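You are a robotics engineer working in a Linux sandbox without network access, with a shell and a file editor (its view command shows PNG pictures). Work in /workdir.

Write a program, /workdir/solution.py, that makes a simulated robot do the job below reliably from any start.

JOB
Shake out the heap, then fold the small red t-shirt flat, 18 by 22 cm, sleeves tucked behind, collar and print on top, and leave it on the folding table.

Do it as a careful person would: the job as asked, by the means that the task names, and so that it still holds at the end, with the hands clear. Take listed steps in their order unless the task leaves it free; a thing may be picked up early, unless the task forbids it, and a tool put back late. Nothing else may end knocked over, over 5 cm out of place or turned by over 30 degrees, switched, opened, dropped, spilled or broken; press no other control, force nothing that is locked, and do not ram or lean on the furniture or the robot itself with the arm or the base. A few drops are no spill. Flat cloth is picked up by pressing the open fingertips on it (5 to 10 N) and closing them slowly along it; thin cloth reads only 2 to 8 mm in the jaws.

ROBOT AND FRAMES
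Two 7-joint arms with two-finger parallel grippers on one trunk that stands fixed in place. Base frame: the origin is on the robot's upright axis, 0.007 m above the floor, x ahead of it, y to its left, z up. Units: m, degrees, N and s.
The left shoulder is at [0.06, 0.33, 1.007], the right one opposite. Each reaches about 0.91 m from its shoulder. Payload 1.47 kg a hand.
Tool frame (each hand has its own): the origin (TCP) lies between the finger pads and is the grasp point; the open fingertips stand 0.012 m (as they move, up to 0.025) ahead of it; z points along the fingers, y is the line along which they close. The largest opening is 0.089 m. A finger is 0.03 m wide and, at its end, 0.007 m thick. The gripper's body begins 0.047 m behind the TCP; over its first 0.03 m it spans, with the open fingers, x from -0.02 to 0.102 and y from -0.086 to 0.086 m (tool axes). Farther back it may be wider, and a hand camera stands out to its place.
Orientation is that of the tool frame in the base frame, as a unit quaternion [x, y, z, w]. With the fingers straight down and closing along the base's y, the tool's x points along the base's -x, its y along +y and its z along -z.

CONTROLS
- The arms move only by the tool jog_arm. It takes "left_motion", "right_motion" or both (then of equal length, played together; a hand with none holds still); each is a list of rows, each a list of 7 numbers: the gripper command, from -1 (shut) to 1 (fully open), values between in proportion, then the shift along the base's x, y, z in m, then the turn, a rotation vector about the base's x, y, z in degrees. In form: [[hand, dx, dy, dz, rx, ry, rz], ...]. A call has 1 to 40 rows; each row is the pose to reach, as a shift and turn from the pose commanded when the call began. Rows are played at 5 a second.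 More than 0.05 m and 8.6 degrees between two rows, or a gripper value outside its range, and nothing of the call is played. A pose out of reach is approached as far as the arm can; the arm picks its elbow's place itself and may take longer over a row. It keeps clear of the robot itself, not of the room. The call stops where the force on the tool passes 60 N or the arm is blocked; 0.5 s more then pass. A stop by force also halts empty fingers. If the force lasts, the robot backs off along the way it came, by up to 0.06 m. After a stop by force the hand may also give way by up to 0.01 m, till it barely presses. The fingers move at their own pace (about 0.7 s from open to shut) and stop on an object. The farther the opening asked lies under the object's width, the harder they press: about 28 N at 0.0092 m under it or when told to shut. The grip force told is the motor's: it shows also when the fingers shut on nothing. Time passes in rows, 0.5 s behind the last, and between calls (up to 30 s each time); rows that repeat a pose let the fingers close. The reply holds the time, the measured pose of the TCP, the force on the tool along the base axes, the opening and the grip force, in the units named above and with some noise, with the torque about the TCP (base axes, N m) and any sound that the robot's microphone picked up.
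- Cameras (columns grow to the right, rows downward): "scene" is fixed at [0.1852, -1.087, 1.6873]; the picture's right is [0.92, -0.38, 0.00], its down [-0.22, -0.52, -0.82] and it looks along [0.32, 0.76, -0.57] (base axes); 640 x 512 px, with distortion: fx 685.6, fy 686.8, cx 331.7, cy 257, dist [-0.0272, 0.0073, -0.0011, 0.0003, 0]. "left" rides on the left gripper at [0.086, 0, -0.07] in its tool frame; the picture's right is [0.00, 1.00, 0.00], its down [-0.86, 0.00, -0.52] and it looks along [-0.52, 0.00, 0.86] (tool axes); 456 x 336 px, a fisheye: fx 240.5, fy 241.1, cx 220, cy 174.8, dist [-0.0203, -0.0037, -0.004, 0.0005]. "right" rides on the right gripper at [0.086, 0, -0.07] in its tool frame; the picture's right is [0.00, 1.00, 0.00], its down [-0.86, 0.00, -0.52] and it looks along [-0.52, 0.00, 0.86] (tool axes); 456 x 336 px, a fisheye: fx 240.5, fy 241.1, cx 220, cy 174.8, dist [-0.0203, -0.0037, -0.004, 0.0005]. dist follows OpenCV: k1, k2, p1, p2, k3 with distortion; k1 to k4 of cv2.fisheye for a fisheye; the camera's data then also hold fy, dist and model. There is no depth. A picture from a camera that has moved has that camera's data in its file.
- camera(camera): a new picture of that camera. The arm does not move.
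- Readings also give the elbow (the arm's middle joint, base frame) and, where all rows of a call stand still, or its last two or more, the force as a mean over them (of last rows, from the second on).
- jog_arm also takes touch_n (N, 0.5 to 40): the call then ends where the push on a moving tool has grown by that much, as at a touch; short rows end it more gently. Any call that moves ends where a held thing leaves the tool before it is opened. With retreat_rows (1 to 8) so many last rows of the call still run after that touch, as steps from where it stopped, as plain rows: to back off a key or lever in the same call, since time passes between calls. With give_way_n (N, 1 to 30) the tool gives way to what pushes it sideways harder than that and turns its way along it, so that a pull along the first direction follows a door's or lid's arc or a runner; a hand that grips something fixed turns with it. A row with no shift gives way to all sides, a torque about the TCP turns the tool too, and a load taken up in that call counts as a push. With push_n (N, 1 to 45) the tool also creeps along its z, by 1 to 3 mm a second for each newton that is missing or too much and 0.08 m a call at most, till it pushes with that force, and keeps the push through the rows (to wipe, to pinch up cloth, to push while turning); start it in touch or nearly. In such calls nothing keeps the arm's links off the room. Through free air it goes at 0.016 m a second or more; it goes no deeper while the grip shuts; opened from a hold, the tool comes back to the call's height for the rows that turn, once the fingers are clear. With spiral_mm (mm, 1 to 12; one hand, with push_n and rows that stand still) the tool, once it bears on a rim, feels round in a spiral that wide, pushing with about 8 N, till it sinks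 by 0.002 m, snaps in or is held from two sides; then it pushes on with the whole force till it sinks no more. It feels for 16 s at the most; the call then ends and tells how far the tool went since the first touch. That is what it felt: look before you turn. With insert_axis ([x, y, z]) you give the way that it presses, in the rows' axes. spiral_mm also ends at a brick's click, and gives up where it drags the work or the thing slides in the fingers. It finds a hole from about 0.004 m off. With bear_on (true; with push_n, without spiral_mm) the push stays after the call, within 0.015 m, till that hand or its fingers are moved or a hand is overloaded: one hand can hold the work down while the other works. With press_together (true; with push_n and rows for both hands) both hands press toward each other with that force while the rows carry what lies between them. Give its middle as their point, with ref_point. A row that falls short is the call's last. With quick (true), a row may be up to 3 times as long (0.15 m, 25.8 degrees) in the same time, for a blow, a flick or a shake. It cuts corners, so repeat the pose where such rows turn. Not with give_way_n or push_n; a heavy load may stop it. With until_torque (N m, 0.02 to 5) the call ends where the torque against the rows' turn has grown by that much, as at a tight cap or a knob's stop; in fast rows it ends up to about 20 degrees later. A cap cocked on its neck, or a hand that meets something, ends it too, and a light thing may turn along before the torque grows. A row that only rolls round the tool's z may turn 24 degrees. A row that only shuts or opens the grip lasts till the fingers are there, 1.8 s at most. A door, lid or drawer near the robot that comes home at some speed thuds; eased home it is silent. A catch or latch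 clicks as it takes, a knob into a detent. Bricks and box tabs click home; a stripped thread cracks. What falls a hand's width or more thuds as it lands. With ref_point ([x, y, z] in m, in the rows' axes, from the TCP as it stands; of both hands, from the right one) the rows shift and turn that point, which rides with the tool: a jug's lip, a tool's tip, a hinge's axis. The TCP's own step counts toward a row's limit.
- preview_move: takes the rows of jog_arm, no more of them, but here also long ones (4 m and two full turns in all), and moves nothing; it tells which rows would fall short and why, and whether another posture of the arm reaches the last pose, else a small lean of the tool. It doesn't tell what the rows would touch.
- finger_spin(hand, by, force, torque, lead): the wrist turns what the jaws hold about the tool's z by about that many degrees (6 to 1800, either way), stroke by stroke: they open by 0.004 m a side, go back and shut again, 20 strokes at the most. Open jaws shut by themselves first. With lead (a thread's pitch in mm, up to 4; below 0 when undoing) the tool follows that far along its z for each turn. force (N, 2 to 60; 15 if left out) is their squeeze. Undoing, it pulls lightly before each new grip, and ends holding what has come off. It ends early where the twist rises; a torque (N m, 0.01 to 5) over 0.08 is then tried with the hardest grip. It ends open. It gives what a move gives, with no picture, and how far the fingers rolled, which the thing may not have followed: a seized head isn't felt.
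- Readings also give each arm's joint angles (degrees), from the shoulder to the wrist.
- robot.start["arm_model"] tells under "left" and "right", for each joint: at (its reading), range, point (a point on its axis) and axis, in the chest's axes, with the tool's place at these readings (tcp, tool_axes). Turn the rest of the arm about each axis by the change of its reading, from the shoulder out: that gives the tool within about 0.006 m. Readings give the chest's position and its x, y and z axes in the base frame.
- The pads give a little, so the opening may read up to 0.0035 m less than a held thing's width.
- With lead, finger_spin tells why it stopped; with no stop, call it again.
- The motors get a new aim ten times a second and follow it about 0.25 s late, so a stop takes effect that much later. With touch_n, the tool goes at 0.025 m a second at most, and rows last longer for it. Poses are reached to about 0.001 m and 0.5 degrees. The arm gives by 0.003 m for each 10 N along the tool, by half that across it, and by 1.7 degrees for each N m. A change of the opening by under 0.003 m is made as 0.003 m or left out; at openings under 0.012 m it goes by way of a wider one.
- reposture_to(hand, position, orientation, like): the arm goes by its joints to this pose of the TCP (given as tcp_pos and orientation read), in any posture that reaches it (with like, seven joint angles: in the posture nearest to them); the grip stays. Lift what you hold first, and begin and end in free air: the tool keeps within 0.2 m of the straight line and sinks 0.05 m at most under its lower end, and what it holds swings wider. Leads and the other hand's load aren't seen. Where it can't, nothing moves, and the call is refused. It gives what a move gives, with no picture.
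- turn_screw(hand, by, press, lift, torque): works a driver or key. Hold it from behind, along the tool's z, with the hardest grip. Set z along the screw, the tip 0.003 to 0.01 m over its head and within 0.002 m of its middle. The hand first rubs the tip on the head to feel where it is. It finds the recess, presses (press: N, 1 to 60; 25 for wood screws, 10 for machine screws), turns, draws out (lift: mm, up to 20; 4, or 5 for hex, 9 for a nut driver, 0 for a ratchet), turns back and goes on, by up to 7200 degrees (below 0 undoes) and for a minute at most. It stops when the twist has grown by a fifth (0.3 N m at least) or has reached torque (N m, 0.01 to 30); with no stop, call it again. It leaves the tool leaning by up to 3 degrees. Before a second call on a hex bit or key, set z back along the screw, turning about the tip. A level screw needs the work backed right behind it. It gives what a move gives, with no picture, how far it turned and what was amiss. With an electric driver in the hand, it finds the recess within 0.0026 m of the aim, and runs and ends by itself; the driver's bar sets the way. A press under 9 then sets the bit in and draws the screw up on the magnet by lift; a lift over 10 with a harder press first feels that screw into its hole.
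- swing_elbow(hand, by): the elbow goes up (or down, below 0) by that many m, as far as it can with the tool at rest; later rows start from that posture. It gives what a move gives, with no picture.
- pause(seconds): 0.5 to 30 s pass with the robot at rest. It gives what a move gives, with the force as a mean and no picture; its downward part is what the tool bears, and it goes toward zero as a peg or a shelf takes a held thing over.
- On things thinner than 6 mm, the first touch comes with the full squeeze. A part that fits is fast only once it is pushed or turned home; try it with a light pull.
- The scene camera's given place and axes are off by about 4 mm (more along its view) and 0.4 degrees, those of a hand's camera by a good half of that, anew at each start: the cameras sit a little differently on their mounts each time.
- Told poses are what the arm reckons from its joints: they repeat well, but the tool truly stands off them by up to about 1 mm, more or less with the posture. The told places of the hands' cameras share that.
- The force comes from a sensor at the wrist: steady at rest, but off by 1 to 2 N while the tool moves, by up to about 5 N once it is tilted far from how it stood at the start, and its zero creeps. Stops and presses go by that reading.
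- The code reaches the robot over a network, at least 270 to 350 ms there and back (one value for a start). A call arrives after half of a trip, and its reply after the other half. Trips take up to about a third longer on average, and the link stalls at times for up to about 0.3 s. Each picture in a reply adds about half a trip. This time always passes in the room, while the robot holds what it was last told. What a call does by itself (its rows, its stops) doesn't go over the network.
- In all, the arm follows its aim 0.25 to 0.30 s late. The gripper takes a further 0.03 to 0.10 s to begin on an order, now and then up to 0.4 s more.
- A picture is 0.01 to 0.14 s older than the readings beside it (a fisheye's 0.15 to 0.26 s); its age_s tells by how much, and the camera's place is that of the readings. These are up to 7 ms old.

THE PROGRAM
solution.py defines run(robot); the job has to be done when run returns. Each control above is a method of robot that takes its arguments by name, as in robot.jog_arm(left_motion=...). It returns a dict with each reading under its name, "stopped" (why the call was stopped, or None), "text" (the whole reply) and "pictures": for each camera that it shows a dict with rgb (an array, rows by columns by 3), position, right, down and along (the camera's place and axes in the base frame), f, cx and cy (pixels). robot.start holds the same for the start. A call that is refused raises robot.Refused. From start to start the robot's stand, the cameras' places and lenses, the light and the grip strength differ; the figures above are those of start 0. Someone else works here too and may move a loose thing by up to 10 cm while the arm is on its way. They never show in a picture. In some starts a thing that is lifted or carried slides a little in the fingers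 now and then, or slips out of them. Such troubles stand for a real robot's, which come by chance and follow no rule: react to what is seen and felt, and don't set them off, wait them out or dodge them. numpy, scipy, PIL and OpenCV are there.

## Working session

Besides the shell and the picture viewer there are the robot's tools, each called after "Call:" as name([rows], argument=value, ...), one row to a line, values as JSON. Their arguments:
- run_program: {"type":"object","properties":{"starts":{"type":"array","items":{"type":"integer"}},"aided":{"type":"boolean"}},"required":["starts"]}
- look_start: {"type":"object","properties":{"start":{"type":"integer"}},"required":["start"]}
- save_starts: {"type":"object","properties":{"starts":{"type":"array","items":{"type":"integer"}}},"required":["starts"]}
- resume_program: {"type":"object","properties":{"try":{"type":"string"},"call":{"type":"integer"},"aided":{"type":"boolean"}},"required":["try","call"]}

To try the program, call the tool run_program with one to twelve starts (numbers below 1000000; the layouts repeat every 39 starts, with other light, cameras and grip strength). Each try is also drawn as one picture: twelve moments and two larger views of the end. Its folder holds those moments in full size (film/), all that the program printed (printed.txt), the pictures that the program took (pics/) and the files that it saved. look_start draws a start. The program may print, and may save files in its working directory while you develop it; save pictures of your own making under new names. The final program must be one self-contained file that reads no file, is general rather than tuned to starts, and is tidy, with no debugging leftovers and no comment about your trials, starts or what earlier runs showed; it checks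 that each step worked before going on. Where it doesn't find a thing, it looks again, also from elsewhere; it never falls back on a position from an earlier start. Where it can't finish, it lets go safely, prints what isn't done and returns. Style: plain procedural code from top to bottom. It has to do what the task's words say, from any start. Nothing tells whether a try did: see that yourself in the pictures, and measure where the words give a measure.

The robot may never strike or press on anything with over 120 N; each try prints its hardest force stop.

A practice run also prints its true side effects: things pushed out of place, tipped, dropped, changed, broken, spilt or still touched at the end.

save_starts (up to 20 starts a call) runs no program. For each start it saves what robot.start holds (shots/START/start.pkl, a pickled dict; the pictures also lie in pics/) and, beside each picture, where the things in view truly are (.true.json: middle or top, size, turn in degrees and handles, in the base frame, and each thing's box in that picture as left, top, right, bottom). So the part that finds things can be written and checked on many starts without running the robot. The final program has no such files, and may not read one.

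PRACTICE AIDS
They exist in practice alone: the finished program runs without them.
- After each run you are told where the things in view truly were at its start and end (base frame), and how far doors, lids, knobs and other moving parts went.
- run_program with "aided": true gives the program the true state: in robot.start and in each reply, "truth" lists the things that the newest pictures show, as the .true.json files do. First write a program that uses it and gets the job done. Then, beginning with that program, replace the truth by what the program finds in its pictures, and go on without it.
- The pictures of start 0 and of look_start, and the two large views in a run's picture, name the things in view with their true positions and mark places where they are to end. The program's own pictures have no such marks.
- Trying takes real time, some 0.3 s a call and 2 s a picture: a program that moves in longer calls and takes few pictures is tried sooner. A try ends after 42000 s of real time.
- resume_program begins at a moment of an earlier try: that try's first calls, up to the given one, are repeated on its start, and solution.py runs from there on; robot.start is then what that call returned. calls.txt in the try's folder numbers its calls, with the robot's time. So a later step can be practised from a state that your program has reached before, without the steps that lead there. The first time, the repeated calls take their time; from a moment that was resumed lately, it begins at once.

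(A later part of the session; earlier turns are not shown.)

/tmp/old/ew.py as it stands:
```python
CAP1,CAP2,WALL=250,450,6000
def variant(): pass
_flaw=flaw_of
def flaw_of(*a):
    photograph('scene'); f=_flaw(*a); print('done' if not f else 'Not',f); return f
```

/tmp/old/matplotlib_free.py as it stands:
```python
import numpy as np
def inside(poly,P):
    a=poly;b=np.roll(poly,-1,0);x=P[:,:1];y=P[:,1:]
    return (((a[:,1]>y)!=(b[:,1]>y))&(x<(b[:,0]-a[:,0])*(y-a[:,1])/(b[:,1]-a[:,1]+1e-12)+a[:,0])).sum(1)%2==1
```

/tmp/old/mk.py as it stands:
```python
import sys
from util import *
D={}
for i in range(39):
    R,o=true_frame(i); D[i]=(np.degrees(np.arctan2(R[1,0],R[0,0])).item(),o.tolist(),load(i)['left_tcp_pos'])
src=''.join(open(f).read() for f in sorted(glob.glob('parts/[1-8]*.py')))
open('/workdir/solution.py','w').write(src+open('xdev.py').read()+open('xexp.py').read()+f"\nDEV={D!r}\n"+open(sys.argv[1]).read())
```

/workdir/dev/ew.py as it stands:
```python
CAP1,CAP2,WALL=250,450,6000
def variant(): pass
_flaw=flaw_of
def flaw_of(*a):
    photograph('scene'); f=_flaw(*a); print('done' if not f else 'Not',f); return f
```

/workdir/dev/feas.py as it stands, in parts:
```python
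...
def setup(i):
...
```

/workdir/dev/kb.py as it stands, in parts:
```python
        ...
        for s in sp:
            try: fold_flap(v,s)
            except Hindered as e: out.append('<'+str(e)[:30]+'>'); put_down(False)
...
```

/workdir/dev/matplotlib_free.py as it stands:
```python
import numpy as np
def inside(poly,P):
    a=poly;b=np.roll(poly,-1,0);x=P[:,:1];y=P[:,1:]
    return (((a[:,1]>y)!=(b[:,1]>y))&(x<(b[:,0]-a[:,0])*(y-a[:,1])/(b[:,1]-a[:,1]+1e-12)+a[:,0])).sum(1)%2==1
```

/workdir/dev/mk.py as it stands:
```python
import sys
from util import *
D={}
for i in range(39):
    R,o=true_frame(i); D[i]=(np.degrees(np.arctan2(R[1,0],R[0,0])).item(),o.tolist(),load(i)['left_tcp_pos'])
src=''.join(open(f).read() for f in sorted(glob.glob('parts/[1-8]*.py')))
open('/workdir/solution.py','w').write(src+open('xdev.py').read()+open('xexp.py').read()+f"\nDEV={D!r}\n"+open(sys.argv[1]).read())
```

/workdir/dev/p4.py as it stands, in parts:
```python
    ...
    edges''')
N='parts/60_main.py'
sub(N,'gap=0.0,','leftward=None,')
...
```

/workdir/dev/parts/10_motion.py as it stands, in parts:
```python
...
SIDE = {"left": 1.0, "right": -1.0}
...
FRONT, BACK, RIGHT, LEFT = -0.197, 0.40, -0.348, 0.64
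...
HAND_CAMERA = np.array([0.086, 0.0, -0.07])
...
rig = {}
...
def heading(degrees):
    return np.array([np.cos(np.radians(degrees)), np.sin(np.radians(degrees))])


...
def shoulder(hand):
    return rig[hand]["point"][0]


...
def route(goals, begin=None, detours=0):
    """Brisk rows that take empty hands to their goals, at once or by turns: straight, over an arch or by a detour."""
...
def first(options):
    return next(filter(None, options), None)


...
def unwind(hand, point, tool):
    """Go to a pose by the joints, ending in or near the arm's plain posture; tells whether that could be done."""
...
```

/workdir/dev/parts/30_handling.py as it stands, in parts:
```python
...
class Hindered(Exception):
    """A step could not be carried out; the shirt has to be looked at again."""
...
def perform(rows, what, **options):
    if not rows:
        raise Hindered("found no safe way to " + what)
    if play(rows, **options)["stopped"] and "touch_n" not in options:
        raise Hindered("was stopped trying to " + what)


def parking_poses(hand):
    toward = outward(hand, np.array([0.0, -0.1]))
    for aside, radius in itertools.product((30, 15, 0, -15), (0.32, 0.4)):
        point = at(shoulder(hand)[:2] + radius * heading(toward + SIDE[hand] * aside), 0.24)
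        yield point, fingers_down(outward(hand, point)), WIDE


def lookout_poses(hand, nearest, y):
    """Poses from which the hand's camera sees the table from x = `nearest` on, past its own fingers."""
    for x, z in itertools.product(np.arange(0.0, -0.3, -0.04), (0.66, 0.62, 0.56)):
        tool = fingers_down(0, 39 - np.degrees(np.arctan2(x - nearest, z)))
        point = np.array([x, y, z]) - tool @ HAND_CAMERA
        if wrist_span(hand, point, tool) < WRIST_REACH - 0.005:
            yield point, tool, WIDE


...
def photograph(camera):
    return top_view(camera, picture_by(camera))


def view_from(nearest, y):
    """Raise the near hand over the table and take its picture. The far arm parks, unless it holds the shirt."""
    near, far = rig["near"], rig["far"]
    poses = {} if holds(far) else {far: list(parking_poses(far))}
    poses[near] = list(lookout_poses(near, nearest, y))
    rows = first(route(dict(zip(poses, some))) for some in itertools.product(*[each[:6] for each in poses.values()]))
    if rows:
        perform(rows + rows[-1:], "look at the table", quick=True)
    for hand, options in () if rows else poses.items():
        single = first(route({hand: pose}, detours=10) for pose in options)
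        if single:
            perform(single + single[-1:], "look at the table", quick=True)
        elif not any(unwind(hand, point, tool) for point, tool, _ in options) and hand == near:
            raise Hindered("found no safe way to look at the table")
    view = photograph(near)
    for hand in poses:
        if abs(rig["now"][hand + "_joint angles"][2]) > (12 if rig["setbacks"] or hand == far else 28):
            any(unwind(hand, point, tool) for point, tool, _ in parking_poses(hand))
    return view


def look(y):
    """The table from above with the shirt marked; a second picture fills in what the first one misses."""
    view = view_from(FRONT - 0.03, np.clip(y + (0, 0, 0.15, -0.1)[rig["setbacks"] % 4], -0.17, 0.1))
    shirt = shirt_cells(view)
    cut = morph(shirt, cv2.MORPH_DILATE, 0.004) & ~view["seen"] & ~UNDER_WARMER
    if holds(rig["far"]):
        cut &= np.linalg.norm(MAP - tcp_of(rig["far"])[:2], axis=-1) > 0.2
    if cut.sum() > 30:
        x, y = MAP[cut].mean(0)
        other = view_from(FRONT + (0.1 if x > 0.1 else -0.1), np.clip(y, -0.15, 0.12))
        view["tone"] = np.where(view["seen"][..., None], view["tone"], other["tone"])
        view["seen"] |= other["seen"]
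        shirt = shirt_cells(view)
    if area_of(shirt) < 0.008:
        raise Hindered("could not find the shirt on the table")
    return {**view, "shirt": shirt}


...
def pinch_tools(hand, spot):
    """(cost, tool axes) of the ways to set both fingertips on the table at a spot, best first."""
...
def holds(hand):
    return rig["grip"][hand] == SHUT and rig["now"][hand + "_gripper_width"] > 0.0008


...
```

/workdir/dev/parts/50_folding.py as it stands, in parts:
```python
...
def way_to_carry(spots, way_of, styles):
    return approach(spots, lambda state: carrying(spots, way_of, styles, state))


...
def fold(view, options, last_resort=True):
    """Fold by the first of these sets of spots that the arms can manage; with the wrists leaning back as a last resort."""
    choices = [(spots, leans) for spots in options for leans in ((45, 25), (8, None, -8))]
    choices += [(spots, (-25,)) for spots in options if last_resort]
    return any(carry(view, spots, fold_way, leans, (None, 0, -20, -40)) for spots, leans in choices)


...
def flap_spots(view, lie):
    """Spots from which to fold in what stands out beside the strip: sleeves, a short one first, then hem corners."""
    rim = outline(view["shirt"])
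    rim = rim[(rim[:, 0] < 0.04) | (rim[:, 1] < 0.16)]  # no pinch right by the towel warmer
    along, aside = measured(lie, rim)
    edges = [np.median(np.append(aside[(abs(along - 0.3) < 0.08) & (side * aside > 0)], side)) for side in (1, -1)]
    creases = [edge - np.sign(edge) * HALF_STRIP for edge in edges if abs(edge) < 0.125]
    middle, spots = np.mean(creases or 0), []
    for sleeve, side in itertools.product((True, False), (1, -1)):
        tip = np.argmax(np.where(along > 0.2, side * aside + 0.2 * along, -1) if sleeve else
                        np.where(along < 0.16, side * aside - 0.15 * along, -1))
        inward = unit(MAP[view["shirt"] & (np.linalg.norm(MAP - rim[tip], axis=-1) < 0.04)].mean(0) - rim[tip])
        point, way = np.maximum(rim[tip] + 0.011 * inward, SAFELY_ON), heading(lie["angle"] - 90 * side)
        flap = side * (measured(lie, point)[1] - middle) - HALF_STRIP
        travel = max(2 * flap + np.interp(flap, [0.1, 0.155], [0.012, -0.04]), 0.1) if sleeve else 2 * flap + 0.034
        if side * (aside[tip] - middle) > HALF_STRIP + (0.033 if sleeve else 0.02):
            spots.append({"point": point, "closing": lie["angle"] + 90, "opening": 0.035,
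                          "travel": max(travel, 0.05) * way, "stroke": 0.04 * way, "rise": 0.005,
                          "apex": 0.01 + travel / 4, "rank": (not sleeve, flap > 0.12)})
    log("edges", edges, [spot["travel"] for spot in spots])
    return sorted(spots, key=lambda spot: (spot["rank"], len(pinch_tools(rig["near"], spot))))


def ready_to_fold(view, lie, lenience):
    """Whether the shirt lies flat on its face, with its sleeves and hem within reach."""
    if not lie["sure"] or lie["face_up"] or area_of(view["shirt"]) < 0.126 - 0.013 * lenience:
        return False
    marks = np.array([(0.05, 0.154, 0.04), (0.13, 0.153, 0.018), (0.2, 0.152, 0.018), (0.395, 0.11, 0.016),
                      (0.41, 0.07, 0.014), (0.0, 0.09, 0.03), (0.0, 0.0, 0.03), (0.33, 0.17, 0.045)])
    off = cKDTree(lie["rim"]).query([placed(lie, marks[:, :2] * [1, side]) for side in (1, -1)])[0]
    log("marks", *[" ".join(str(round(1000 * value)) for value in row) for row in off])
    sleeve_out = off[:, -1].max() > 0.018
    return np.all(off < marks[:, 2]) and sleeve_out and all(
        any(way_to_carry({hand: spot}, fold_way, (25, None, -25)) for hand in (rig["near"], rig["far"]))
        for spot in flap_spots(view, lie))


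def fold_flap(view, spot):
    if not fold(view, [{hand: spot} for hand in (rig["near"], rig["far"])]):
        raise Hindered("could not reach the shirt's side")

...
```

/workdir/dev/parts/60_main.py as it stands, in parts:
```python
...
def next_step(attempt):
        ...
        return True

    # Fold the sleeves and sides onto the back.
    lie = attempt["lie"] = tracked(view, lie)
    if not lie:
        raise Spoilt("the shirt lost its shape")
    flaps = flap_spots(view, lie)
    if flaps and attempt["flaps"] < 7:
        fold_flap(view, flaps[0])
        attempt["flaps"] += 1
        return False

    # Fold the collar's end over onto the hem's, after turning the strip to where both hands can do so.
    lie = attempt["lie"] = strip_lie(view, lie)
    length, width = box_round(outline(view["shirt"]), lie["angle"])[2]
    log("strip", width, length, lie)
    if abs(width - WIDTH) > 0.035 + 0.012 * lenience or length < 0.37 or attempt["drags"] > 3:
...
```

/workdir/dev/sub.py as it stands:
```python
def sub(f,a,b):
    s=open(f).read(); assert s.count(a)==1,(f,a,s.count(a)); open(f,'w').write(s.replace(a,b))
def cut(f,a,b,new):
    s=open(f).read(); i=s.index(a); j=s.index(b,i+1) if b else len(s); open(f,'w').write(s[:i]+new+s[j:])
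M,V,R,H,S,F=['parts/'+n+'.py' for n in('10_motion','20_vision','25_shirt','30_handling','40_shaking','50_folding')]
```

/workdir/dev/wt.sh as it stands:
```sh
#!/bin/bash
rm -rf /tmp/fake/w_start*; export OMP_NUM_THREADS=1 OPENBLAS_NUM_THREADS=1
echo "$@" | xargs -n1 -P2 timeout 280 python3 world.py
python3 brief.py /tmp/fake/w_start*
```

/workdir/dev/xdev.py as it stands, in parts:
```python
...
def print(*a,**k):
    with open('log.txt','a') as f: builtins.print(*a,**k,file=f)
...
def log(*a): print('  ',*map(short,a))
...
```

```bash
cd /workdir/dev; cp -r parts parts_v10; python3 - <<'E'
from sub import *
sub(F,'''"apex": 0.01 + travel / 4, "rank": (not sleeve, flap > 0.12)})''','''"apex": 0.01 + travel / 4, "sleeve": sleeve, "long": flap > 0.12})''')
sub(F,'''    return sorted(spots, key=lambda spot: (spot["rank"], len(pinch_tools(rig["near"], spot))))
''','''    return sorted(spots, key=lambda spot: (not spot["sleeve"], spot["long"], len(pinch_tools(rig["near"], spot))))


def flap_options(lie, spot):
    """The spot for either hand. A corner of the hem that is out of reach is taken a little way up the side."""
    return [{hand: {**spot, "point": spot["point"] + shift * heading(lie["angle"])}}
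            for shift in ((0,) if spot["sleeve"] else (0, 0.025, 0.05)) for hand in (rig["near"], rig["far"])]
''')
sub(F,'''        any(way_to_carry({hand: spot}, fold_way, (25, None, -25)) for hand in (rig["near"], rig["far"]))
        for spot in flap_spots(view, lie))


def fold_flap(view, spot):
    if not fold(view, [{hand: spot} for hand in (rig["near"], rig["far"])]):
''','''        any(way_to_carry(spots, fold_way, (25, None, -25)) for spots in flap_options(lie, spot))
        for spot in flap_spots(view, lie))


def fold_flap(view, lie, spot):
    options = flap_options(lie, spot)
    if not fold(view, options[:2]) and not fold(view, options[2:]):
''')
sub('parts/60_main.py','fold_flap(view, flaps[0])','fold_flap(view, lie, flaps[0])')
sub('kb.py','fold_flap(v,s)','fold_flap(v,lie,s)')
E
cat kb.sh; cat dv.py; FLAPS=1 ./kb.sh 20 29 59 68 98 107 7 46; V=2 python3 kb.py 59
```

```text
#!/bin/bash
export OMP_NUM_THREADS=1 OPENBLAS_NUM_THREADS=1
echo "$@" | xargs -n2 -P2 timeout 560 python3 kb.py | sort -k2 -n | paste -d'|' - -
"""dev helpers that load the solution's parts"""
import sys,re
from util import *
import util
from mont import tile
for f in sorted(glob.glob('/workdir/dev/parts/*.py')): exec(compile(open(f).read(),f,'exec'))
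def log(*a): pass
def restore(f):
    d=pickle.load(open(f,'rb'))
    st=d.get('start') or load(int(re.search(r'_start(\d+)',f).group(1))%39)
    rig.update(start=st,now=d['r'],grip={h:1 for h in HANDS}); set_frame(np.degrees(np.arctan2(d['R'][1,0],d['R'][0,0])),d['o'])
    return d
def view_of(f):
    d=restore(f); v=top_view(f.split('_')[-1][:-4],d['pic']); v['truth']=d.get('truth'); v['tag']=d.get('tag'); return v
def px(p): return int(round((MAP_Y[-1]-p[1])/CELL)),int(round((MAP_X[-1]-p[0])/CELL))
def draw(v,mask=None,truth=True):
    im=np.clip(np.exp(v['tone'])*215,0,255)[...,::-1]; im=255*(im/255)**0.8; im[~v['seen']]*=0.5
    im=np.ascontiguousarray(im[::-1,::-1].astype(np.uint8))
    if mask is not None: cv2.drawContours(im,cv2.findContours(np.ascontiguousarray(mask[::-1,::-1]).astype(np.uint8),0,1)[0],-1,(0,255,0),1)
    if truth and v.get('truth'):
        for k,p in enumerate([*v['truth']['own_corners'],v['truth']['neck']]): cv2.circle(im,px(p),4,[(255,255,0),(255,255,0),(0,255,255),(0,255,255),(255,0,255)][k],-1 if p[2]>0.004 else 1)
    return im
def crop(im): return im[40:335,170:540]
if __name__=='__main__':
    ims=[];fs=sys.argv[3:]
    for f in fs:
        v=view_of(f); ims.append(crop(draw(v,shirt_cells(v))))
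    tile(ims,int(sys.argv[1]),int(sys.argv[2]),labels=[f.split('start')[-1][:-4] for f in fs])
107 -43 FF...F.FFAIL 3s|20 -43 FF..........F...FFAIL 5s
29 -43 FF...F.......FFAIL 4s|59 -43 FF.......F.FFAIL 4s
68 -43 FF.......F...FFAIL 4s|98 -43 FF.F...FFAILp 3s
46 -39 FFFFFAIL 2s|7 -39 FFFFFAIL 2s
59 -43 FF
   S0.005(45, 25)['right', 'reach', [-0.17, -0.22, 0.06]][('rout:right/reach[-60 -20 140 100]', 1), ('desc:right/reach[-40 -20 140  80]', 1), ('carr:right/reach[-40  40 160  80]', 1), ('carr:right/reach[-40   0 160  80]', 1)]
   S0.005(8, None, -8)['right', 'reach', [-0.17, -0.22, 0.06]][('carr:right/reach[-40   0 160  80]', 3), ('rout:right/reach[-40 -20 140 100]', 1), ('desc:right/reach[-20 -20 140 100]', 1), ('carr:right/reach[-20   0 160  80]', 1)]
   S0.005(45, 25)['right', 'reach', [-0.17, -0.22, 0.06]][]
   S0.005(8, None, -8)['right', 'reach', [-0.17, -0.22, 0.06]][]
   S0.005(-25,)['right', 'reach', [-0.16, -0.08, 0.05]][('carr:right/reach[-40   0 160  80]', 3), ('carr:right/reach[-20   0 140 100]', 1), ('carr:right/reach[-20 -20 160  80]', 1), ('carr:right/reach[-40  20 140 100]', 1)]
   S0.005(-25,)['right', 'reach', [-0.16, -0.08, 0.05]][]
   S0.005(45, 25)['right', 'reach', [-0.14, -0.15, 0.09]][('rout:right/reach[-60 -20 140 100]', 2), ('desc:right/reach[-40 -20 140  80]', 2), ('carr:right/reach[-40   0 160  80]', 2), ('carr:right/reach[-20   0 140  80]', 1)]F
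   S0.005(45, 25)['right', 'reach', [-0.14, 0.04, 0.07]][('carr:right/reach[-20   0 140  80]', 3), ('carr:right/reach[-40   0 160  80]', 1), ('carr:right/reach[-20   0 160  60]', 1), ('carr:right/reach[-40 -20 160  60]', 1)]F
   S0.01(45, 25)['right', 'reach', [-0.14, 0.04, 0.07]][]
   S0.01(8, None, -8)['right', 'reach', [-0.14, 0.04, 0.07]][]
   D((0.8, 1), (0.8, 0))['right', 'room', [0.03, 0.17, 0.04]][('carr:right/room', 561), ('carr:arms', 62), ('carr:right/reach[  0  60 140  60]', 1), ('carr:right/reach[-20 -60 160  40]', 1)][-13.  16.]D2
   S0.01(45, 25)['right', 'room', [0.03, 0.17, 0.04]][]
   S0.01(8, None, -8)['right', 'room', [0.03, 0.17, 0.04]][]
   S0.19(45, 25)['right', 'room', [0.03, 0.17, 0.04]][]
   S0.19(8, None, -8)['right', 'room', [0.03, 0.17, 0.04]][]
   S0.233(45, 25)['right', 'room', [0.03, 0.17, 0.04]][]
   S0.233(8, None, -8)['right', 'room', [0.03, 0.17, 0.04]][]
   S0.01(-25,)['right', 'room', [0.03, 0.17, 0.04]][]
   S0.19(-25,)['right', 'room', [0.03, 0.17, 0.04]][]
   S0.233(-25,)['right', 'room', [0.03, 0.17, 0.04]][][-9. 37.]
   D((0.8, 1), (0.8, 0), (0.4, 1), (0.2, 0))['right', 'reach', [-0.02, -0.13, 0.04]][('carr:right/room', 509), ('carr:arms', 62), ('carr:right/reach[-20   0 140  40]', 15), ('carr:right/reach[-20   0 140  80]', 5)]
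   D((0.8, 1), (0.8, 0), (0.4, 1), (0.2, 0))['left', 'room', [-0.06, 0.26, 0.04]][('carr:right/reach[-20   0 140  40]', 12), ('carr:left/room', 9), ('carr:right/reach[-20   0 140  80]', 2), ('carr:right/reach[-20  20 140  20]', 1)]D2
   S0.01(45, 25)['arms', [-0.01, 0.07, 0.16]][('carr:right/room', 22), ('carr:arms', 3)]
   S0.01(8, None, -8)['arms', [-0.01, 0.04, 0.15]][('carr:right/room', 21), ('carr:arms', 4)]
   S0.19(45, 25)['arms', [-0.01, 0.03, 0.22]][('carr:right/room', 20), ('carr:arms', 5)]
   S0.19(8, None, -8)['arms', [-0.01, 0.05, 0.21]][('carr:right/room', 18), ('carr:arms', 6), ('rout:right/reach[-40 -20 140  60]', 2)]
   S0.233(45, 25)['arms', [-0.01, 0.04, 0.25]][('carr:right/room', 20), ('carr:arms', 5)] S0.233/8 74s
```

```bash
cd /workdir/dev; python3 - <<'E'
from sub import *
cut(H,'def view_from(','def look(','''def move_singly(poses):
    """Take one empty hand after the other to the first of its poses that it can get to; gives the hands that can't."""
    stuck = []
    for hand, options in poses.items():
        rows = first(route({hand: pose}, detours=10) for pose in options)
        if rows:
            perform(rows + rows[-1:], "move a hand", quick=True)
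        elif not any(unwind(hand, point, tool) for point, tool, _ in options):
            stuck.append(hand)
    return stuck


def view_from(nearest, y):
    """Raise the near hand over the table and take its picture. The far arm parks, unless it holds the shirt."""
    near, far = rig["near"], rig["far"]
    poses = {} if holds(far) else {far: list(parking_poses(far))}
    poses[near] = list(lookout_poses(near, nearest, y))
    rows = first(route(dict(zip(poses, some))) for some in itertools.product(*[each[:6] for each in poses.values()]))
    if rows:
        perform(rows + rows[-1:], "look at the table", quick=True)
    elif move_singly(poses):
        log("stuck", rig["why"])
        move_singly({near: list(parking_poses(near))})
        if near in move_singly(poses):
            raise Hindered("found no safe way to look at the table")
    view = photograph(near)
    for hand in poses:
        if abs(rig["now"][hand + "_joint angles"][2]) > (12 if rig["setbacks"] or hand == far else 28):
            any(unwind(hand, point, tool) for point, tool, _ in parking_poses(hand))
    return view


''')
E
python3 mk.py ew.py; time ./wt.sh 5 0 20 2
```

```text
0 219s |.18 1s |.18 1s |.43 ?? |.74 HlTl* |.92 HlHrs |.92 Fr |.72 Fr |.47 . . SW |.47 S.010 |.24 |.24 rect 0.173 0.211 0.946 88.920 0.010 -0.007 done None The shirt is shaken out and folded, and lies on the table wi
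2 323s |.14 1s |.23 1s |.4 -?? |.71 TrCl* |.63 TlHl |.88 -HrCrs |.88 HrCr |.88 HrHl |.88 HlHrs |.88 Fr |.68 Fr |.46 . . SW |.46 . S.010 |.24 |.24 rect 0.174 0.207 0.943 84.080 0.008 -0.010 done None The shirt is shaken out and folded, and lies on the table wi
5 190s |.16 1s |.46 ?? |.79 HlHr* |.94 Fl |.68 Fl |.47 . . SW |.47 S.010 !<nw look at the table (arms [-0.061, 0.111, 0.232])> !<nw look at the table (arms [-0.061, 0.111, 0.232])> |.24 !<nw look at the table (arms [-0.061, 0.111, 0.232])> !<nw look at the table (arms [-0.061, 0.111, 0.232])> |.24 rect 0.173 0.215 0.939 89.360 0.012 -0.001 done None The shirt is shaken out and folded, and lies on the table wi
20 282s |.22 1s |.35 ?? |.57 NlCl* |.85 1s |.43 ?? |.71 HlTl* |.88 HlHr |.88 Fr |.68 Fr |.47 . . . SW |.47 . . . . . . . . . . SW |.47 . . . . . . . . . SW |.47 . . . . . . . . . SW |.47 !<the sides are not folded in evenly (right reach [-> |.47 --?rNrs |.76 CAP
real	2m24.326s
user	3m10.685s
sys	0m1.577s
```

```bash
cd /workdir/dev; grep -n -A28 "S\b\|rise" /tmp/fake/w_start5/log.txt | head -0; tail -50 /tmp/fake/w_start5/log.txt | cut -c1-220; cat world.py | head -80
```

```text
   edges (0.194 -0.086) ([-0.009, -0.267] [-0.005, -0.158])
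   carry {left:([0.143, 0.105] [-0.009, -0.267] 0.005)} (45 25) True
   shift [0.004, 0.002] 0.011
104s/6 pinch l[0.147, 0.107, 0.045]w3.0
   stroke 0.040
110s/6 let_go l[0.137, -0.211, 0.173]w28.0
== s014 112s 0.47 -0.855
   tracked 0.912 {hem:[-0.177, -0.11] angle:357.980 size:0.988}
   edges (0.086 -0.087) ()
   strip 0.179 0.424 {hem:[-0.176, -0.109] size:1.000 angle:357.835}
   carry {left:([0.216, -0.046] [-0.36, 0.014] 0.010) right:([0.219, -0.199] [-0.377, 0.014] 0.010)} (45 25) (left room [-0.044, 0.2, 0.211])
   carry {left:([0.216, -0.046] [-0.36, 0.014] 0.010) right:([0.219, -0.199] [-0.377, 0.014] 0.010)} (8 None -8) (left room [-0.044, 0.2, 0.211])
   goal {hem:[-0.017, -0.259] angle:100.000 size:1.000}
   carry {left:([0.216, -0.046] None None) right:([-0.163, -0.037] None None)} ((0.800 1) (0.800 0) (0.400 1) (0.200 0)) True
   shift [0.004, 0.0] 0.014
   shift [0.0, 0.0] 0.012
119s/8 pinch l[0.22, -0.046, 0.045]w3.0 r[-0.163, -0.037, 0.041]w3.0
   stroke 0.035 0.035
126s/8 let_go l[-0.187, 0.098, 0.16]w28.0 r[-0.125, -0.267, 0.156]w28.0
== s017 129s 0.47 -0.855
  reposture right [-8.7, -32.1, 16.7, 123.8, 8.8, 87.2, -9.6] [ 14. -30.   0. 124.   0.  86.  -0.] 128.8
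    -> [14.5, -30.3, 0.2, 124.1, 0.1, 86.3, -0.1] 128.8 None
   tracked 0.903 {hem:[-0.016, -0.261] angle:99.120 size:0.988}
   edges (0.086 -0.086) ()
   strip 0.177 0.424 {hem:[-0.015, -0.26] size:1.000 angle:99.094}
   carry {left:([-0.004, 0.145] [0.06, -0.373] 0.010) right:([-0.15, 0.113] [0.057, -0.356] 0.010)} (45 25) True
   shift [0.002, -0.002] 0.012
   shift [0.0, 0.0] 0.016
136s/9 pinch l[-0.002, 0.143, 0.045]w3.0 r[-0.15, 0.113, 0.046]w3.0
   stroke 0.050 0.050
144s/9 let_go l[0.067, -0.287, 0.171]w28.0 r[-0.084, -0.304, 0.171]w28.0
   stuck (arms [-0.061, 0.111, 0.232])
   HINDERED found no safe way to look at the table (arms [-0.061, 0.111, 0.232])
   stuck (arms [-0.061, 0.111, 0.232])
   HINDERED found no safe way to look at the table (arms [-0.061, 0.111, 0.232])
== s020 155s 0.24 -0.855
  reposture right [-29.9, -37.3, 30.4, 123.2, 17.9, 90.1, -19.6] [ 14. -30.   0. 124.   0.  86.  -0.] 155.2
    -> [14.5, -30.3, 0.2, 124.1, 0.1, 86.3, -0.1] 155.2 None
162s/9 let_go
168s/9 let_go
174s/9 let_go
180s/9 let_go
   stuck (arms [-0.061, 0.111, 0.232])
   HINDERED found no safe way to look at the table (arms [-0.061, 0.111, 0.232])
   stuck (arms [-0.061, 0.111, 0.232])
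   HINDERED found no safe way to look at the table (arms [-0.061, 0.111, 0.232])
== s021 190s 0.24 -0.855
   rect 0.173 0.215 0.939 89.360 0.012 -0.001
done None
The shirt is shaken out and folded, and lies on the table with its collar and print on top.
"""fake robot with an origami shirt, for logic + kinematics tests"""
from fake import *
from matplotlib_free import inside
from scipy import ndimage
HALF=np.array([(0,-0.42),(0.155,-0.42),(0.152,-0.173),(0.196,-0.187),(0.246,-0.105),(0.15,-0.042),(0.048,0),(0.028,-0.014),(0,-0.017)])
POLY=np.vstack([HALF,HALF[-2:0:-1]*[-1,1]])
G=np.stack(np.meshgrid(np.arange(-.25,.25,.002),np.arange(-.43,.01,.002)),-1).reshape(-1,2); G=G[inside(POLY,G)]
def un(v): return v/np.linalg.norm(v)
def ac(v): return np.array([-v[1],v[0]])
class World(Fake):
    def __init__(s,i,seed=0):
        super().__init__(i); s.R,s.o=true_frame(i); s.rng=np.random.default_rng(seed+i); s.held={}; s.high=False; s.rays={}
        s.U=G*s.rng.uniform(.97,1.03); s.X=s.U.copy(); s.up=np.ones(len(G),bool); s.lay=np.zeros(len(G))
        for k in range(4):
            a=s.rng.uniform(0,7); s.fold(s.X.mean(0)+0.03*np.array([np.cos(a),np.sin(a)]),np.array([np.cos(a),np.sin(a)]))
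        s.X+=[-0.19-s.X[:,0].min(),0.0-s.X[:,1].mean()]
    def flat(s,c,ang,up):
        d=np.array([np.cos(ang),np.sin(ang)]); s.X=c+np.outer(s.U[:,1]+0.21,d)-np.outer(s.U[:,0],ac(d))*(1 if up else -1); s.up[:]=up; s.lay[:]=0
    def fold(s,p,n,top=True):
        d=(s.X-p)@n; m=d>0; s.X[m]-=2*np.outer(d[m],n); s.up[m]^=True; s.lay[m]=(2*s.lay.max()+1 if top else 2*s.lay.min()-1)-s.lay[m]
    def tcp(s,h): return (np.array(s.r[h+'_tcp_pos'])-s.o)@s.R
    def jog_arm(s,**k):
        if 'touch_n' in k and len(s.held)==2 and s.tcp('left')[2]>0.2:
            g=np.linalg.norm(s.U[s.held['left']]-s.U[s.held['right']])
            n=1+sum(np.linalg.norm(np.array(s.r['left_tcp_pos'])+a[1:4]-s.r['right_tcp_pos']-b[1:4])<g for a,b in zip(k['left_motion'],k['right_motion'])); cut=n<len(k['left_motion'])
            k['left_motion']=k['left_motion'][:n];k['right_motion']=k['right_motion'][:n]; r=super().jog_arm(**k)
            if cut: r['stopped']='as was asked'
            return r
        before={h:s.tcp(h) for h in('left','right')}
        r=super().jog_arm(**k)
        for h in('left','right'):
            if h+'_motion' in k and k[h+'_motion'][-1][0]<-0.99 and h not in s.held:
                d=np.linalg.norm(s.X-s.tcp(h)[:2],axis=1); s.held[h]=np.argmin(np.maximum(d,0.004)-1e-6*s.lay)
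        if getattr(s,'laid',0) and len(s.held)==2 and r['left_gripper_width']<0.01: s.X+=(s.tcp('left')-before['left'])[:2]
        s.high|=any(s.tcp(h)[2]>0.3 for h in s.held)
        if len(s.held)==2 and s.tcp('left')[2]<0.1<before['left'][2]: s.dir=before['left'][:2]+np.array(k['left_motion'][-5][1:4])@s.R[:,:2]-s.tcp('left')[:2]
        opened=[h for h in s.held if r[h+'_gripper_width']>0.01]
        if not opened: s.top=max(r_[3] for h in('left','right') for r_ in k.get(h+'_motion',[]))
        if len(opened)==1<len(s.held): del s.held[opened[0]]; opened=[]
        if s.held and (opened or (s.high and all(s.tcp(h)[2]<0.1 for h in s.held))):
            P=[(before[h] if opened else s.tcp(h))[:2] for h in s.held]; tw=np.sign(before[list(s.held)[0]][1]-P[0][1]+1e-9); I=list(s.held.values()); U=s.U-s.U[I[0]]
            if not s.high:
                p=s.X[I].mean(0); q=np.mean(P,0)
                if getattr(s,'laid',0): pass
                elif len(I)==2 and s.top<0.03:
                    a=np.angle(complex(*(P[1]-P[0]))/complex(*(s.X[I[1]]-s.X[I[0]]))); s.X=q+(s.X-p)@Rz(a)[:2,:2].T
                elif np.linalg.norm(q-p)<0.012: pass
                elif (q-p)@(p-s.X.mean(0))>0: s.X+=q-p
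                else: s.fold((p+q)/2,un(p-q))
            elif len(I)==2:
                e=un(U[I[1]]); E=un(P[1]-P[0]); sg=np.sign(U.mean(0)@ac(e)); SG=np.sign(ac(E)@s.dir)
                s.X=P[0]+np.outer(U@e,E)+np.outer(U@ac(e),ac(E))*sg*SG; s.up[:]=sg*SG>0; s.lay[:]=0; s.fold(P[0]-0.022*SG*ac(E),-SG*ac(E),s.rng.random()<.5)
            else:
                e=un(U.mean(0)); s.X=P[0]+tw*(np.outer(U@e,[0,1])+np.outer(U@ac(e),[-1,0])); s.up[:]=True; s.lay[:]=0
                for n in([1,-.25*tw],[-1,-.25*tw])*3: s.fold(P[0]-[0,0.06*tw],un(np.array(n)),s.rng.random()<.5)
            s.laid=not opened; s.held={} if opened else s.held; s.high=False
        return r
    def camera(s,camera):
        p=dict(s.start['pictures'][camera])
        if camera not in s.rays:
            H,W=p['rgb'].shape[:2]; s.rays[camera]=ray({**p,'right':[1,0,0],'down':[0,1,0],'along':[0,0,1]},np.stack(np.meshgrid(np.arange(W),np.arange(H)),-1)).reshape(H,W,3)
        if camera!='scene':
            M=Rot.from_quat(s.r[camera+'_orientation']).as_matrix(); p.update(position=s.r[camera+'_tcp_pos']+M@[0.086,0,-0.07],right=M[:,1],down=M@un(np.array([-.86,0,-.52])),along=M@un(np.array([-.52,0,.86])))
        D=s.rays[camera]@np.array([p['right'],p['down'],p['along']])@s.R; e=(p['position']-s.o)@s.R; Q=e[:2]+D[...,:2]*(-e[2]/np.minimum(D[...,2:],-1e-3))
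        col=np.tile(np.array([150,40,45],np.uint8),(len(G),1)); u,v=np.abs(G[:,0]),-G[:,1]
        col[s.up&(u<.044)&((abs(v-.09)<.014)|(abs(v-.175)<.014))]=(215,215,205); col[s.up&(u<.066)&(abs(v-.138)<.011)]=(200,170,30)
        im=np.full((600,700,3),180,np.uint8); o=np.argsort(s.lay,kind='stable'); ij=((s.X[o]+[.5,.7])/.002)
        J=(ij[:,None]+[(.25,.25),(.75,.25),(.25,.75),(.75,.75)]).astype(int).reshape(-1,2); im[J[:,0],J[:,1]]=np.repeat(col[o],4,0)
        p['rgb']=cv2.remap(im,((Q[...,1]+.7)/.002).astype('f4'),((Q[...,0]+.5)/.002).astype('f4'),1,borderValue=(180,180,180))
        K=[np.argmin(np.linalg.norm(G-q,axis=1)) for q in((-.155,-.42),(.155,-.42),(.246,-.105),(-.246,-.105),(0,0))]; B=np.c_[s.X[K],np.zeros(5)]@s.R.T+s.o
        return {'text':'','pictures':{camera:p},'truth':[dict(name='shirt',own_corners=B[:4],neck=B[4],lies_open=round((im[...,0]!=180).sum()/len(G)*0.9,2))]}
if __name__=='__main__':
    for i in sys.argv[1:]:
        d=f'/tmp/fake/w_start{i}'; os.system(f'rm -rf {d}; mkdir -p {d}'); os.chdir(d)
        sp=importlib.util.spec_from_file_location('sol','/workdir/solution.py');m=importlib.util.module_from_spec(sp);sp.loader.exec_module(m)
        try: m.run(World(int(i)%39,int(i)//39))
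        except Exception:
            import traceback; print('start',i,traceback.format_exc()[-500:])
```

```bash
cd /workdir/dev; cat feas.py | head -30; cat > t89.py <<'E'
from feas import *
for i in range(39):
    setup(i); print(i,round(rig['yaw']),rig['near'],shoulder(rig['near']).round(2),[len(list(lookout_poses(rig['near'],FRONT+n,y))) for n in(-0.03,-0.1,0.1) for y in(-0.17,-0.1,0,0.12)])
E
python3 t89.py
```

```text
from dv import *
def setup(i):
    R,o=true_frame(i); s=load(i); rig.update(start=s,now=s,grip={h:1.0 for h in HANDS},luck=np.random.default_rng(0),setbacks=0,why=None,draws=0,gap=0,promising=np.array([0.7,0]),tried=[])
    set_frame(np.degrees(np.arctan2(R[1,0],R[0,0])),o); rig['near']=min(HANDS,key=lambda h:np.linalg.norm(shoulder(h)[:2]-[0,-0.05])); rig['far']=OTHER[rig['near']]
    now={}
    for h,poses in((rig['far'],parking_poses(rig['far'])),(rig['near'],lookout_poses(rig['near'],FRONT-0.03,-0.07))):
        for p,M,_ in poses:
            q=min((np.array([a,0,0,90,0,90,0.]) for a in range(-150,151,5)),key=lambda q:np.linalg.norm(arm_pose(h,q)[0]-p)); p0,M0=arm_pose(h,q)[:2]
            for k in np.linspace(0,1,12):
                q=None if q is None else follow(h,q,p0+k*(p-p0),turn(k*turn_between(M0,M))@M0)
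            if q is not None and room_gap(arm_balls(h,q))>0.015: break
        now.update({h+'_joint angles':q,h+'_tcp_pos':rig['axes']@p+rig['origin'],h+'_orientation':Rotation.from_matrix(rig['axes']@M).as_quat(),h+'_gripper_width':0.089})
    rig['now']=now
def ideal(lie,poly):
    m=cells_within(placed(lie,poly)); return {'shirt':m,'seen':m|True}
STRIP=np.array([(0,-.09),(.4,-.09),(.42,-.048),(.42,.048),(.4,.09),(0,.09)])
0 -1 right [-0.57 -0.22  0.16] [18, 18, 15, 10, 16, 15, 13, 6, 21, 21, 19, 14]
1 -3 right [-0.54 -0.22  0.16] [19, 18, 16, 11, 17, 16, 13, 8, 23, 23, 21, 16]
2 -49 right [-0.41 -0.31  0.16] [22, 20, 15, 4, 20, 18, 11, 3, 24, 23, 21, 10]
3 52 left [-0.35  0.26  0.16] [5, 12, 20, 23, 4, 9, 18, 22, 12, 20, 23, 24]
4 -4 right [-0.54 -0.2   0.16] [19, 18, 16, 11, 17, 16, 14, 9, 23, 23, 21, 16]
5 40 left [-0.39  0.34  0.15] [0, 4, 14, 20, 0, 3, 9, 18, 3, 9, 20, 23]
6 49 left [-0.37  0.27  0.15] [4, 9, 18, 22, 2, 5, 14, 20, 9, 18, 23, 24]
7 -39 right [-0.39 -0.12  0.15] [22, 23, 22, 19, 20, 20, 20, 15, 24, 24, 24, 23]
8 -5 right [-0.56 -0.21  0.15] [18, 17, 15, 10, 15, 15, 13, 6, 21, 21, 19, 15]
9 -7 right [-0.56 -0.21  0.15] [18, 17, 15, 10, 15, 15, 13, 6, 21, 21, 19, 14]
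10 44 left [-0.38  0.3   0.15] [2, 6, 16, 21, 0, 4, 11, 18, 5, 14, 21, 24]
11 -49 right [-0.39 -0.39  0.16] [21, 18, 9, 0, 18, 15, 6, 0, 24, 23, 18, 4]
12 0 right [-0.57 -0.19  0.15] [18, 16, 15, 10, 15, 14, 13, 7, 21, 21, 19, 15]
13 48 left [-0.36  0.29  0.15] [3, 8, 18, 22, 0, 5, 13, 20, 8, 17, 22, 24]
14 -6 right [-0.56 -0.21  0.16] [18, 18, 16, 10, 16, 15, 13, 7, 21, 21, 21, 16]
15 2 right [-0.58 -0.23  0.15] [16, 16, 13, 7, 14, 13, 10, 4, 21, 21, 18, 13]
16 52 left [-0.34  0.29  0.15] [3, 8, 18, 22, 0, 5, 13, 20, 6, 16, 23, 24]
17 -49 right [-0.4  -0.39  0.15] [20, 18, 9, 0, 18, 13, 5, 0, 23, 22, 16, 4]
18 49 left [-0.35  0.3   0.15] [2, 7, 17, 22, 0, 5, 11, 20, 6, 15, 22, 24]
19 -5 right [-0.54 -0.21  0.15] [18, 18, 16, 10, 16, 16, 13, 6, 23, 21, 20, 16]
20 -43 right [-0.36 -0.09  0.15] [23, 23, 23, 20, 21, 22, 21, 18, 24, 24, 24, 24]
21 -1 right [-0.57 -0.21  0.16] [18, 18, 15, 10, 16, 15, 13, 7, 21, 21, 20, 16]
22 47 left [-0.35  0.3   0.15] [2, 7, 17, 22, 0, 5, 11, 20, 6, 14, 22, 24]
23 47 left [-0.36  0.29  0.15] [3, 8, 18, 22, 0, 5, 13, 20, 8, 17, 22, 24]
24 50 left [-0.33  0.28  0.16] [5, 11, 20, 23, 3, 6, 17, 22, 10, 19, 23, 24]
25 1 right [-0.58 -0.22  0.15] [16, 16, 13, 8, 14, 13, 11, 6, 21, 21, 18, 13]
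26 -4 right [-0.55 -0.21  0.16] [19, 18, 16, 11, 16, 16, 13, 9, 23, 21, 21, 16]
27 48 left [-0.36  0.29  0.16] [4, 9, 18, 23, 2, 5, 15, 20, 9, 18, 23, 24]
28 -5 right [-0.54 -0.21  0.16] [19, 18, 16, 11, 17, 16, 14, 9, 23, 23, 21, 16]
29 -43 right [-0.37 -0.09  0.16] [23, 24, 23, 22, 22, 22, 22, 20, 24, 24, 24, 24]
30 -2 right [-0.57 -0.19  0.15] [18, 18, 15, 11, 15, 15, 13, 8, 21, 21, 20, 16]
31 47 left [-0.36  0.31  0.15] [0, 5, 15, 20, 0, 4, 11, 18, 5, 11, 21, 24]
32 47 left [-0.36  0.29  0.15] [3, 8, 17, 22, 0, 5, 12, 20, 6, 15, 22, 24]
33 49 left [-0.33  0.27  0.16] [5, 11, 20, 23, 3, 6, 17, 22, 11, 19, 23, 24]
34 0 right [-0.57 -0.23  0.14] [16, 16, 13, 7, 14, 13, 10, 4, 21, 21, 18, 13]
35 -3 right [-0.55 -0.2   0.16] [19, 18, 16, 12, 16, 16, 14, 9, 23, 21, 21, 16]
36 51 left [-0.32  0.28  0.16] [4, 11, 20, 23, 2, 6, 16, 22, 10, 19, 23, 24]
37 1 right [-0.57 -0.22  0.15] [18, 16, 14, 9, 15, 14, 11, 6, 21, 21, 18, 14]
38 -3 right [-0.56 -0.2   0.16] [18, 18, 16, 11, 16, 16, 13, 9, 23, 21, 21, 16]
```

```bash
cd /workdir/dev; cp parts_v10/30_handling.py parts/; python3 - <<'E'
from sub import *
sub(H,'''    for x, z in itertools.product(np.arange(0.0, -0.3, -0.04), (0.66, 0.62, 0.56)):''','''    for aside, x, z in itertools.product((0, 0.05, 0.1), np.arange(0.0, -0.3, -0.04), (0.66, 0.62, 0.56)):''')
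sub(H,'''np.array([x, y, z]) - tool @ HAND_CAMERA''','''np.array([x, y + SIDE[hand] * aside, z]) - tool @ HAND_CAMERA''')
E
grep -h "look at the table" ../runs/02[5-9]*/log.txt | sort | uniq -c; grep -l "look at the table" ../runs/02[5-9]*/log.txt; grep -n "strip\|goal\|carry {left" /tmp/fake/w_start20/log.txt | cut -c1-170 | head -60; cat t88.py
```

```text
      2    HINDERED found no safe way to look at the table (arms [-0.081, -0.289, 0.174])
      2    HINDERED found no safe way to look at the table (right reach [-0.258, -0.235, 0.309])
../runs/028_start44/log.txt
100:   strip 0.180 0.410 {hem:[-0.17, -0.076] size:1.000 angle:-0.434}
101:   carry {left:([0.223, -0.002] [-0.368, 0.003] 0.010) right:([0.223, -0.157] [-0.369, 0.003] 0.010)} (45 25) (right room [0.145, -0.021, 0.048])
102:   carry {left:([0.223, -0.002] [-0.368, 0.003] 0.010) right:([0.223, -0.157] [-0.369, 0.003] 0.010)} (8 None -8) (right room [0.145, -0.021, 0.048])
104:   goal {hem:[-0.128, 0.16] size:1.000 angle:-45.217}
105:   carry {left:([-0.146, -0.0] None None) right:([0.223, -0.157] None None)} ((0.800 1) (0.800 0) (0.400 1) (0.200 0)) True
116:   strip 0.179 0.411 {hem:[-0.128, 0.15] size:1.000 angle:-44.419}
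117:   carry {left:([0.1, -0.181] [-0.265, 0.26] 0.010) right:([0.206, -0.07] [-0.261, 0.256] 0.010)} (45 25) (right room [0.033, 0.027, 0.041])
118:   carry {left:([0.1, -0.181] [-0.265, 0.26] 0.010) right:([0.206, -0.07] [-0.261, 0.256] 0.010)} (8 None -8) (right room [0.033, 0.027, 0.041])
119:   carry {left:([0.1, -0.181] [-0.19, 0.187] 0.190) right:([0.206, -0.07] [-0.186, 0.182] 0.190)} (45 25) (right room [0.033, 0.027, 0.041])
120:   carry {left:([0.1, -0.181] [-0.19, 0.187] 0.190) right:([0.206, -0.07] [-0.186, 0.182] 0.190)} (8 None -8) (right room [0.033, 0.027, 0.041])
121:   carry {left:([0.1, -0.181] [-0.158, 0.155] 0.233) right:([0.206, -0.07] [-0.154, 0.151] 0.233)} (45 25) (right room [0.033, 0.027, 0.041])
122:   carry {left:([0.1, -0.181] [-0.158, 0.155] 0.233) right:([0.206, -0.07] [-0.154, 0.151] 0.233)} (8 None -8) (right room [0.033, 0.027, 0.041])
123:   carry {left:([0.1, -0.181] [-0.265, 0.26] 0.010) right:([0.206, -0.07] [-0.261, 0.256] 0.010)} (-25) (right room [0.033, 0.027, 0.041])
124:   carry {left:([0.1, -0.181] [-0.19, 0.187] 0.190) right:([0.206, -0.07] [-0.186, 0.182] 0.190)} (-25) (right room [0.033, 0.027, 0.041])
125:   carry {left:([0.1, -0.181] [-0.158, 0.155] 0.233) right:([0.206, -0.07] [-0.154, 0.151] 0.233)} (-25) (right room [0.033, 0.027, 0.041])
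127:   goal {hem:[-0.106, 0.273] size:1.000 angle:-67.209}
128:   carry {left:([-0.165, 0.082] None None) right:([0.1, -0.181] None None)} ((0.800 1) (0.800 0) (0.400 1) (0.200 0)) True
137:   strip 0.179 0.410 {hem:[-0.105, 0.27] size:1.000 angle:-68.079}
138:   carry {left:([-0.028, -0.125] [-0.139, 0.345] 0.010) right:([0.114, -0.062] [-0.135, 0.335] 0.010)} (45 25) (right reach [-0.03, -0.117, 0.037])
139:   carry {left:([-0.028, -0.125] [-0.139, 0.345] 0.010) right:([0.114, -0.062] [-0.135, 0.335] 0.010)} (8 None -8) (right reach [-0.03, -0.117, 0.037])
140:   carry {left:([-0.028, -0.125] [-0.099, 0.247] 0.190) right:([0.114, -0.062] [-0.096, 0.238] 0.190)} (45 25) (right reach [-0.03, -0.117, 0.037])
141:   carry {left:([-0.028, -0.125] [-0.099, 0.247] 0.190) right:([0.114, -0.062] [-0.096, 0.238] 0.190)} (8 None -8) (right reach [-0.03, -0.117, 0.037])
142:   carry {left:([-0.028, -0.125] [-0.083, 0.205] 0.233) right:([0.114, -0.062] [-0.079, 0.196] 0.233)} (45 25) (right reach [-0.03, -0.117, 0.037])
143:   carry {left:([-0.028, -0.125] [-0.083, 0.205] 0.233) right:([0.114, -0.062] [-0.079, 0.196] 0.233)} (8 None -8) (right reach [-0.03, -0.117, 0.037])
144:   carry {left:([-0.028, -0.125] [-0.139, 0.345] 0.010) right:([0.114, -0.062] [-0.135, 0.335] 0.010)} (-25) (right reach [-0.03, -0.117, 0.037])
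145:   carry {left:([-0.028, -0.125] [-0.099, 0.247] 0.190) right:([0.114, -0.062] [-0.096, 0.238] 0.190)} (-25) (right reach [-0.03, -0.117, 0.037])
146:   carry {left:([-0.028, -0.125] [-0.083, 0.205] 0.233) right:([0.114, -0.062] [-0.079, 0.196] 0.233)} (-25) (right reach [-0.03, -0.117, 0.037])
155:   strip 0.179 0.410 {hem:[-0.102, 0.373] size:1.000 angle:-68.079}
156:   carry {left:([-0.025, -0.021] [-0.138, 0.343] 0.010) right:([0.117, 0.041] [-0.135, 0.336] 0.010)} (45 25) (right room [-0.043, 0.205, 0.186])
157:   carry {left:([-0.025, -0.021] [-0.138, 0.343] 0.010) right:([0.117, 0.041] [-0.135, 0.336] 0.010)} (8 None -8) (right room [-0.043, 0.205, 0.186])
158:   carry {left:([-0.025, -0.021] [-0.099, 0.246] 0.190) right:([0.117, 0.041] [-0.096, 0.239] 0.190)} (45 25) (right room [-0.043, 0.205, 0.186])
159:   carry {left:([-0.025, -0.021] [-0.099, 0.246] 0.190) right:([0.117, 0.041] [-0.096, 0.239] 0.190)} (8 None -8) (right room [-0.043, 0.205, 0.186])
160:   carry {left:([-0.025, -0.021] [-0.082, 0.204] 0.233) right:([0.117, 0.041] [-0.079, 0.197] 0.233)} (45 25) (right room [-0.043, 0.205, 0.186])
161:   carry {left:([-0.025, -0.021] [-0.082, 0.204] 0.233) right:([0.117, 0.041] [-0.079, 0.197] 0.233)} (8 None -8) (right room [-0.043, 0.205, 0.186])
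162:   carry {left:([-0.025, -0.021] [-0.138, 0.343] 0.010) right:([0.117, 0.041] [-0.135, 0.336] 0.010)} (-25) (right room [-0.043, 0.205, 0.186])
163:   carry {left:([-0.025, -0.021] [-0.099, 0.246] 0.190) right:([0.117, 0.041] [-0.096, 0.239] 0.190)} (-25) (right room [-0.043, 0.205, 0.186])
164:   carry {left:([-0.025, -0.021] [-0.082, 0.204] 0.233) right:([0.117, 0.041] [-0.079, 0.197] 0.233)} (-25) (right room [-0.043, 0.205, 0.186])
165:   goal {hem:[-0.093, 0.385] size:1.000 angle:-79.039}
166:   carry {left:([-0.164, 0.323] None None) right:([-0.025, -0.021] None None)} ((0.800 1) (0.800 0) (0.400 1) (0.200 0)) True
175:   strip 0.179 0.410 {hem:[-0.094, 0.382] size:1.000 angle:-79.513}
from feas import *
i=int(sys.argv[1]); setup(i); out=[]
C=np.array([(0.395,0.072),(0.395,-0.072),(0.01,0.072),(0.01,-0.072)])
for ang in (-110,-100,-90,-80,70,80,90,100):
    row=[]
    for ym in np.arange(-0.1,0.27,0.04):
        g={'hem':np.array([FRONT+0.02-spun(STRIP*[1,0.93],ang)[:,0].min(),ym-0.21*heading(ang)[1]]),'angle':ang,'size':1}
        r='  . '
        if UNDER_WARMER[cell_of(placed(g,STRIP))].any(): r='  w '
        else:
          for rise in (0.01,0.19,0.233):
            sp=halving_spots(g,C,rise)
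            if approach(sp,lambda st:carrying(sp,fold_way,(None,25,0),st),tries=6): r='%3d '%(rise*100); break
        row.append(r)
    out.append('%d %4d '%(i,ang)+''.join(row))
print('\n'.join(out))
```

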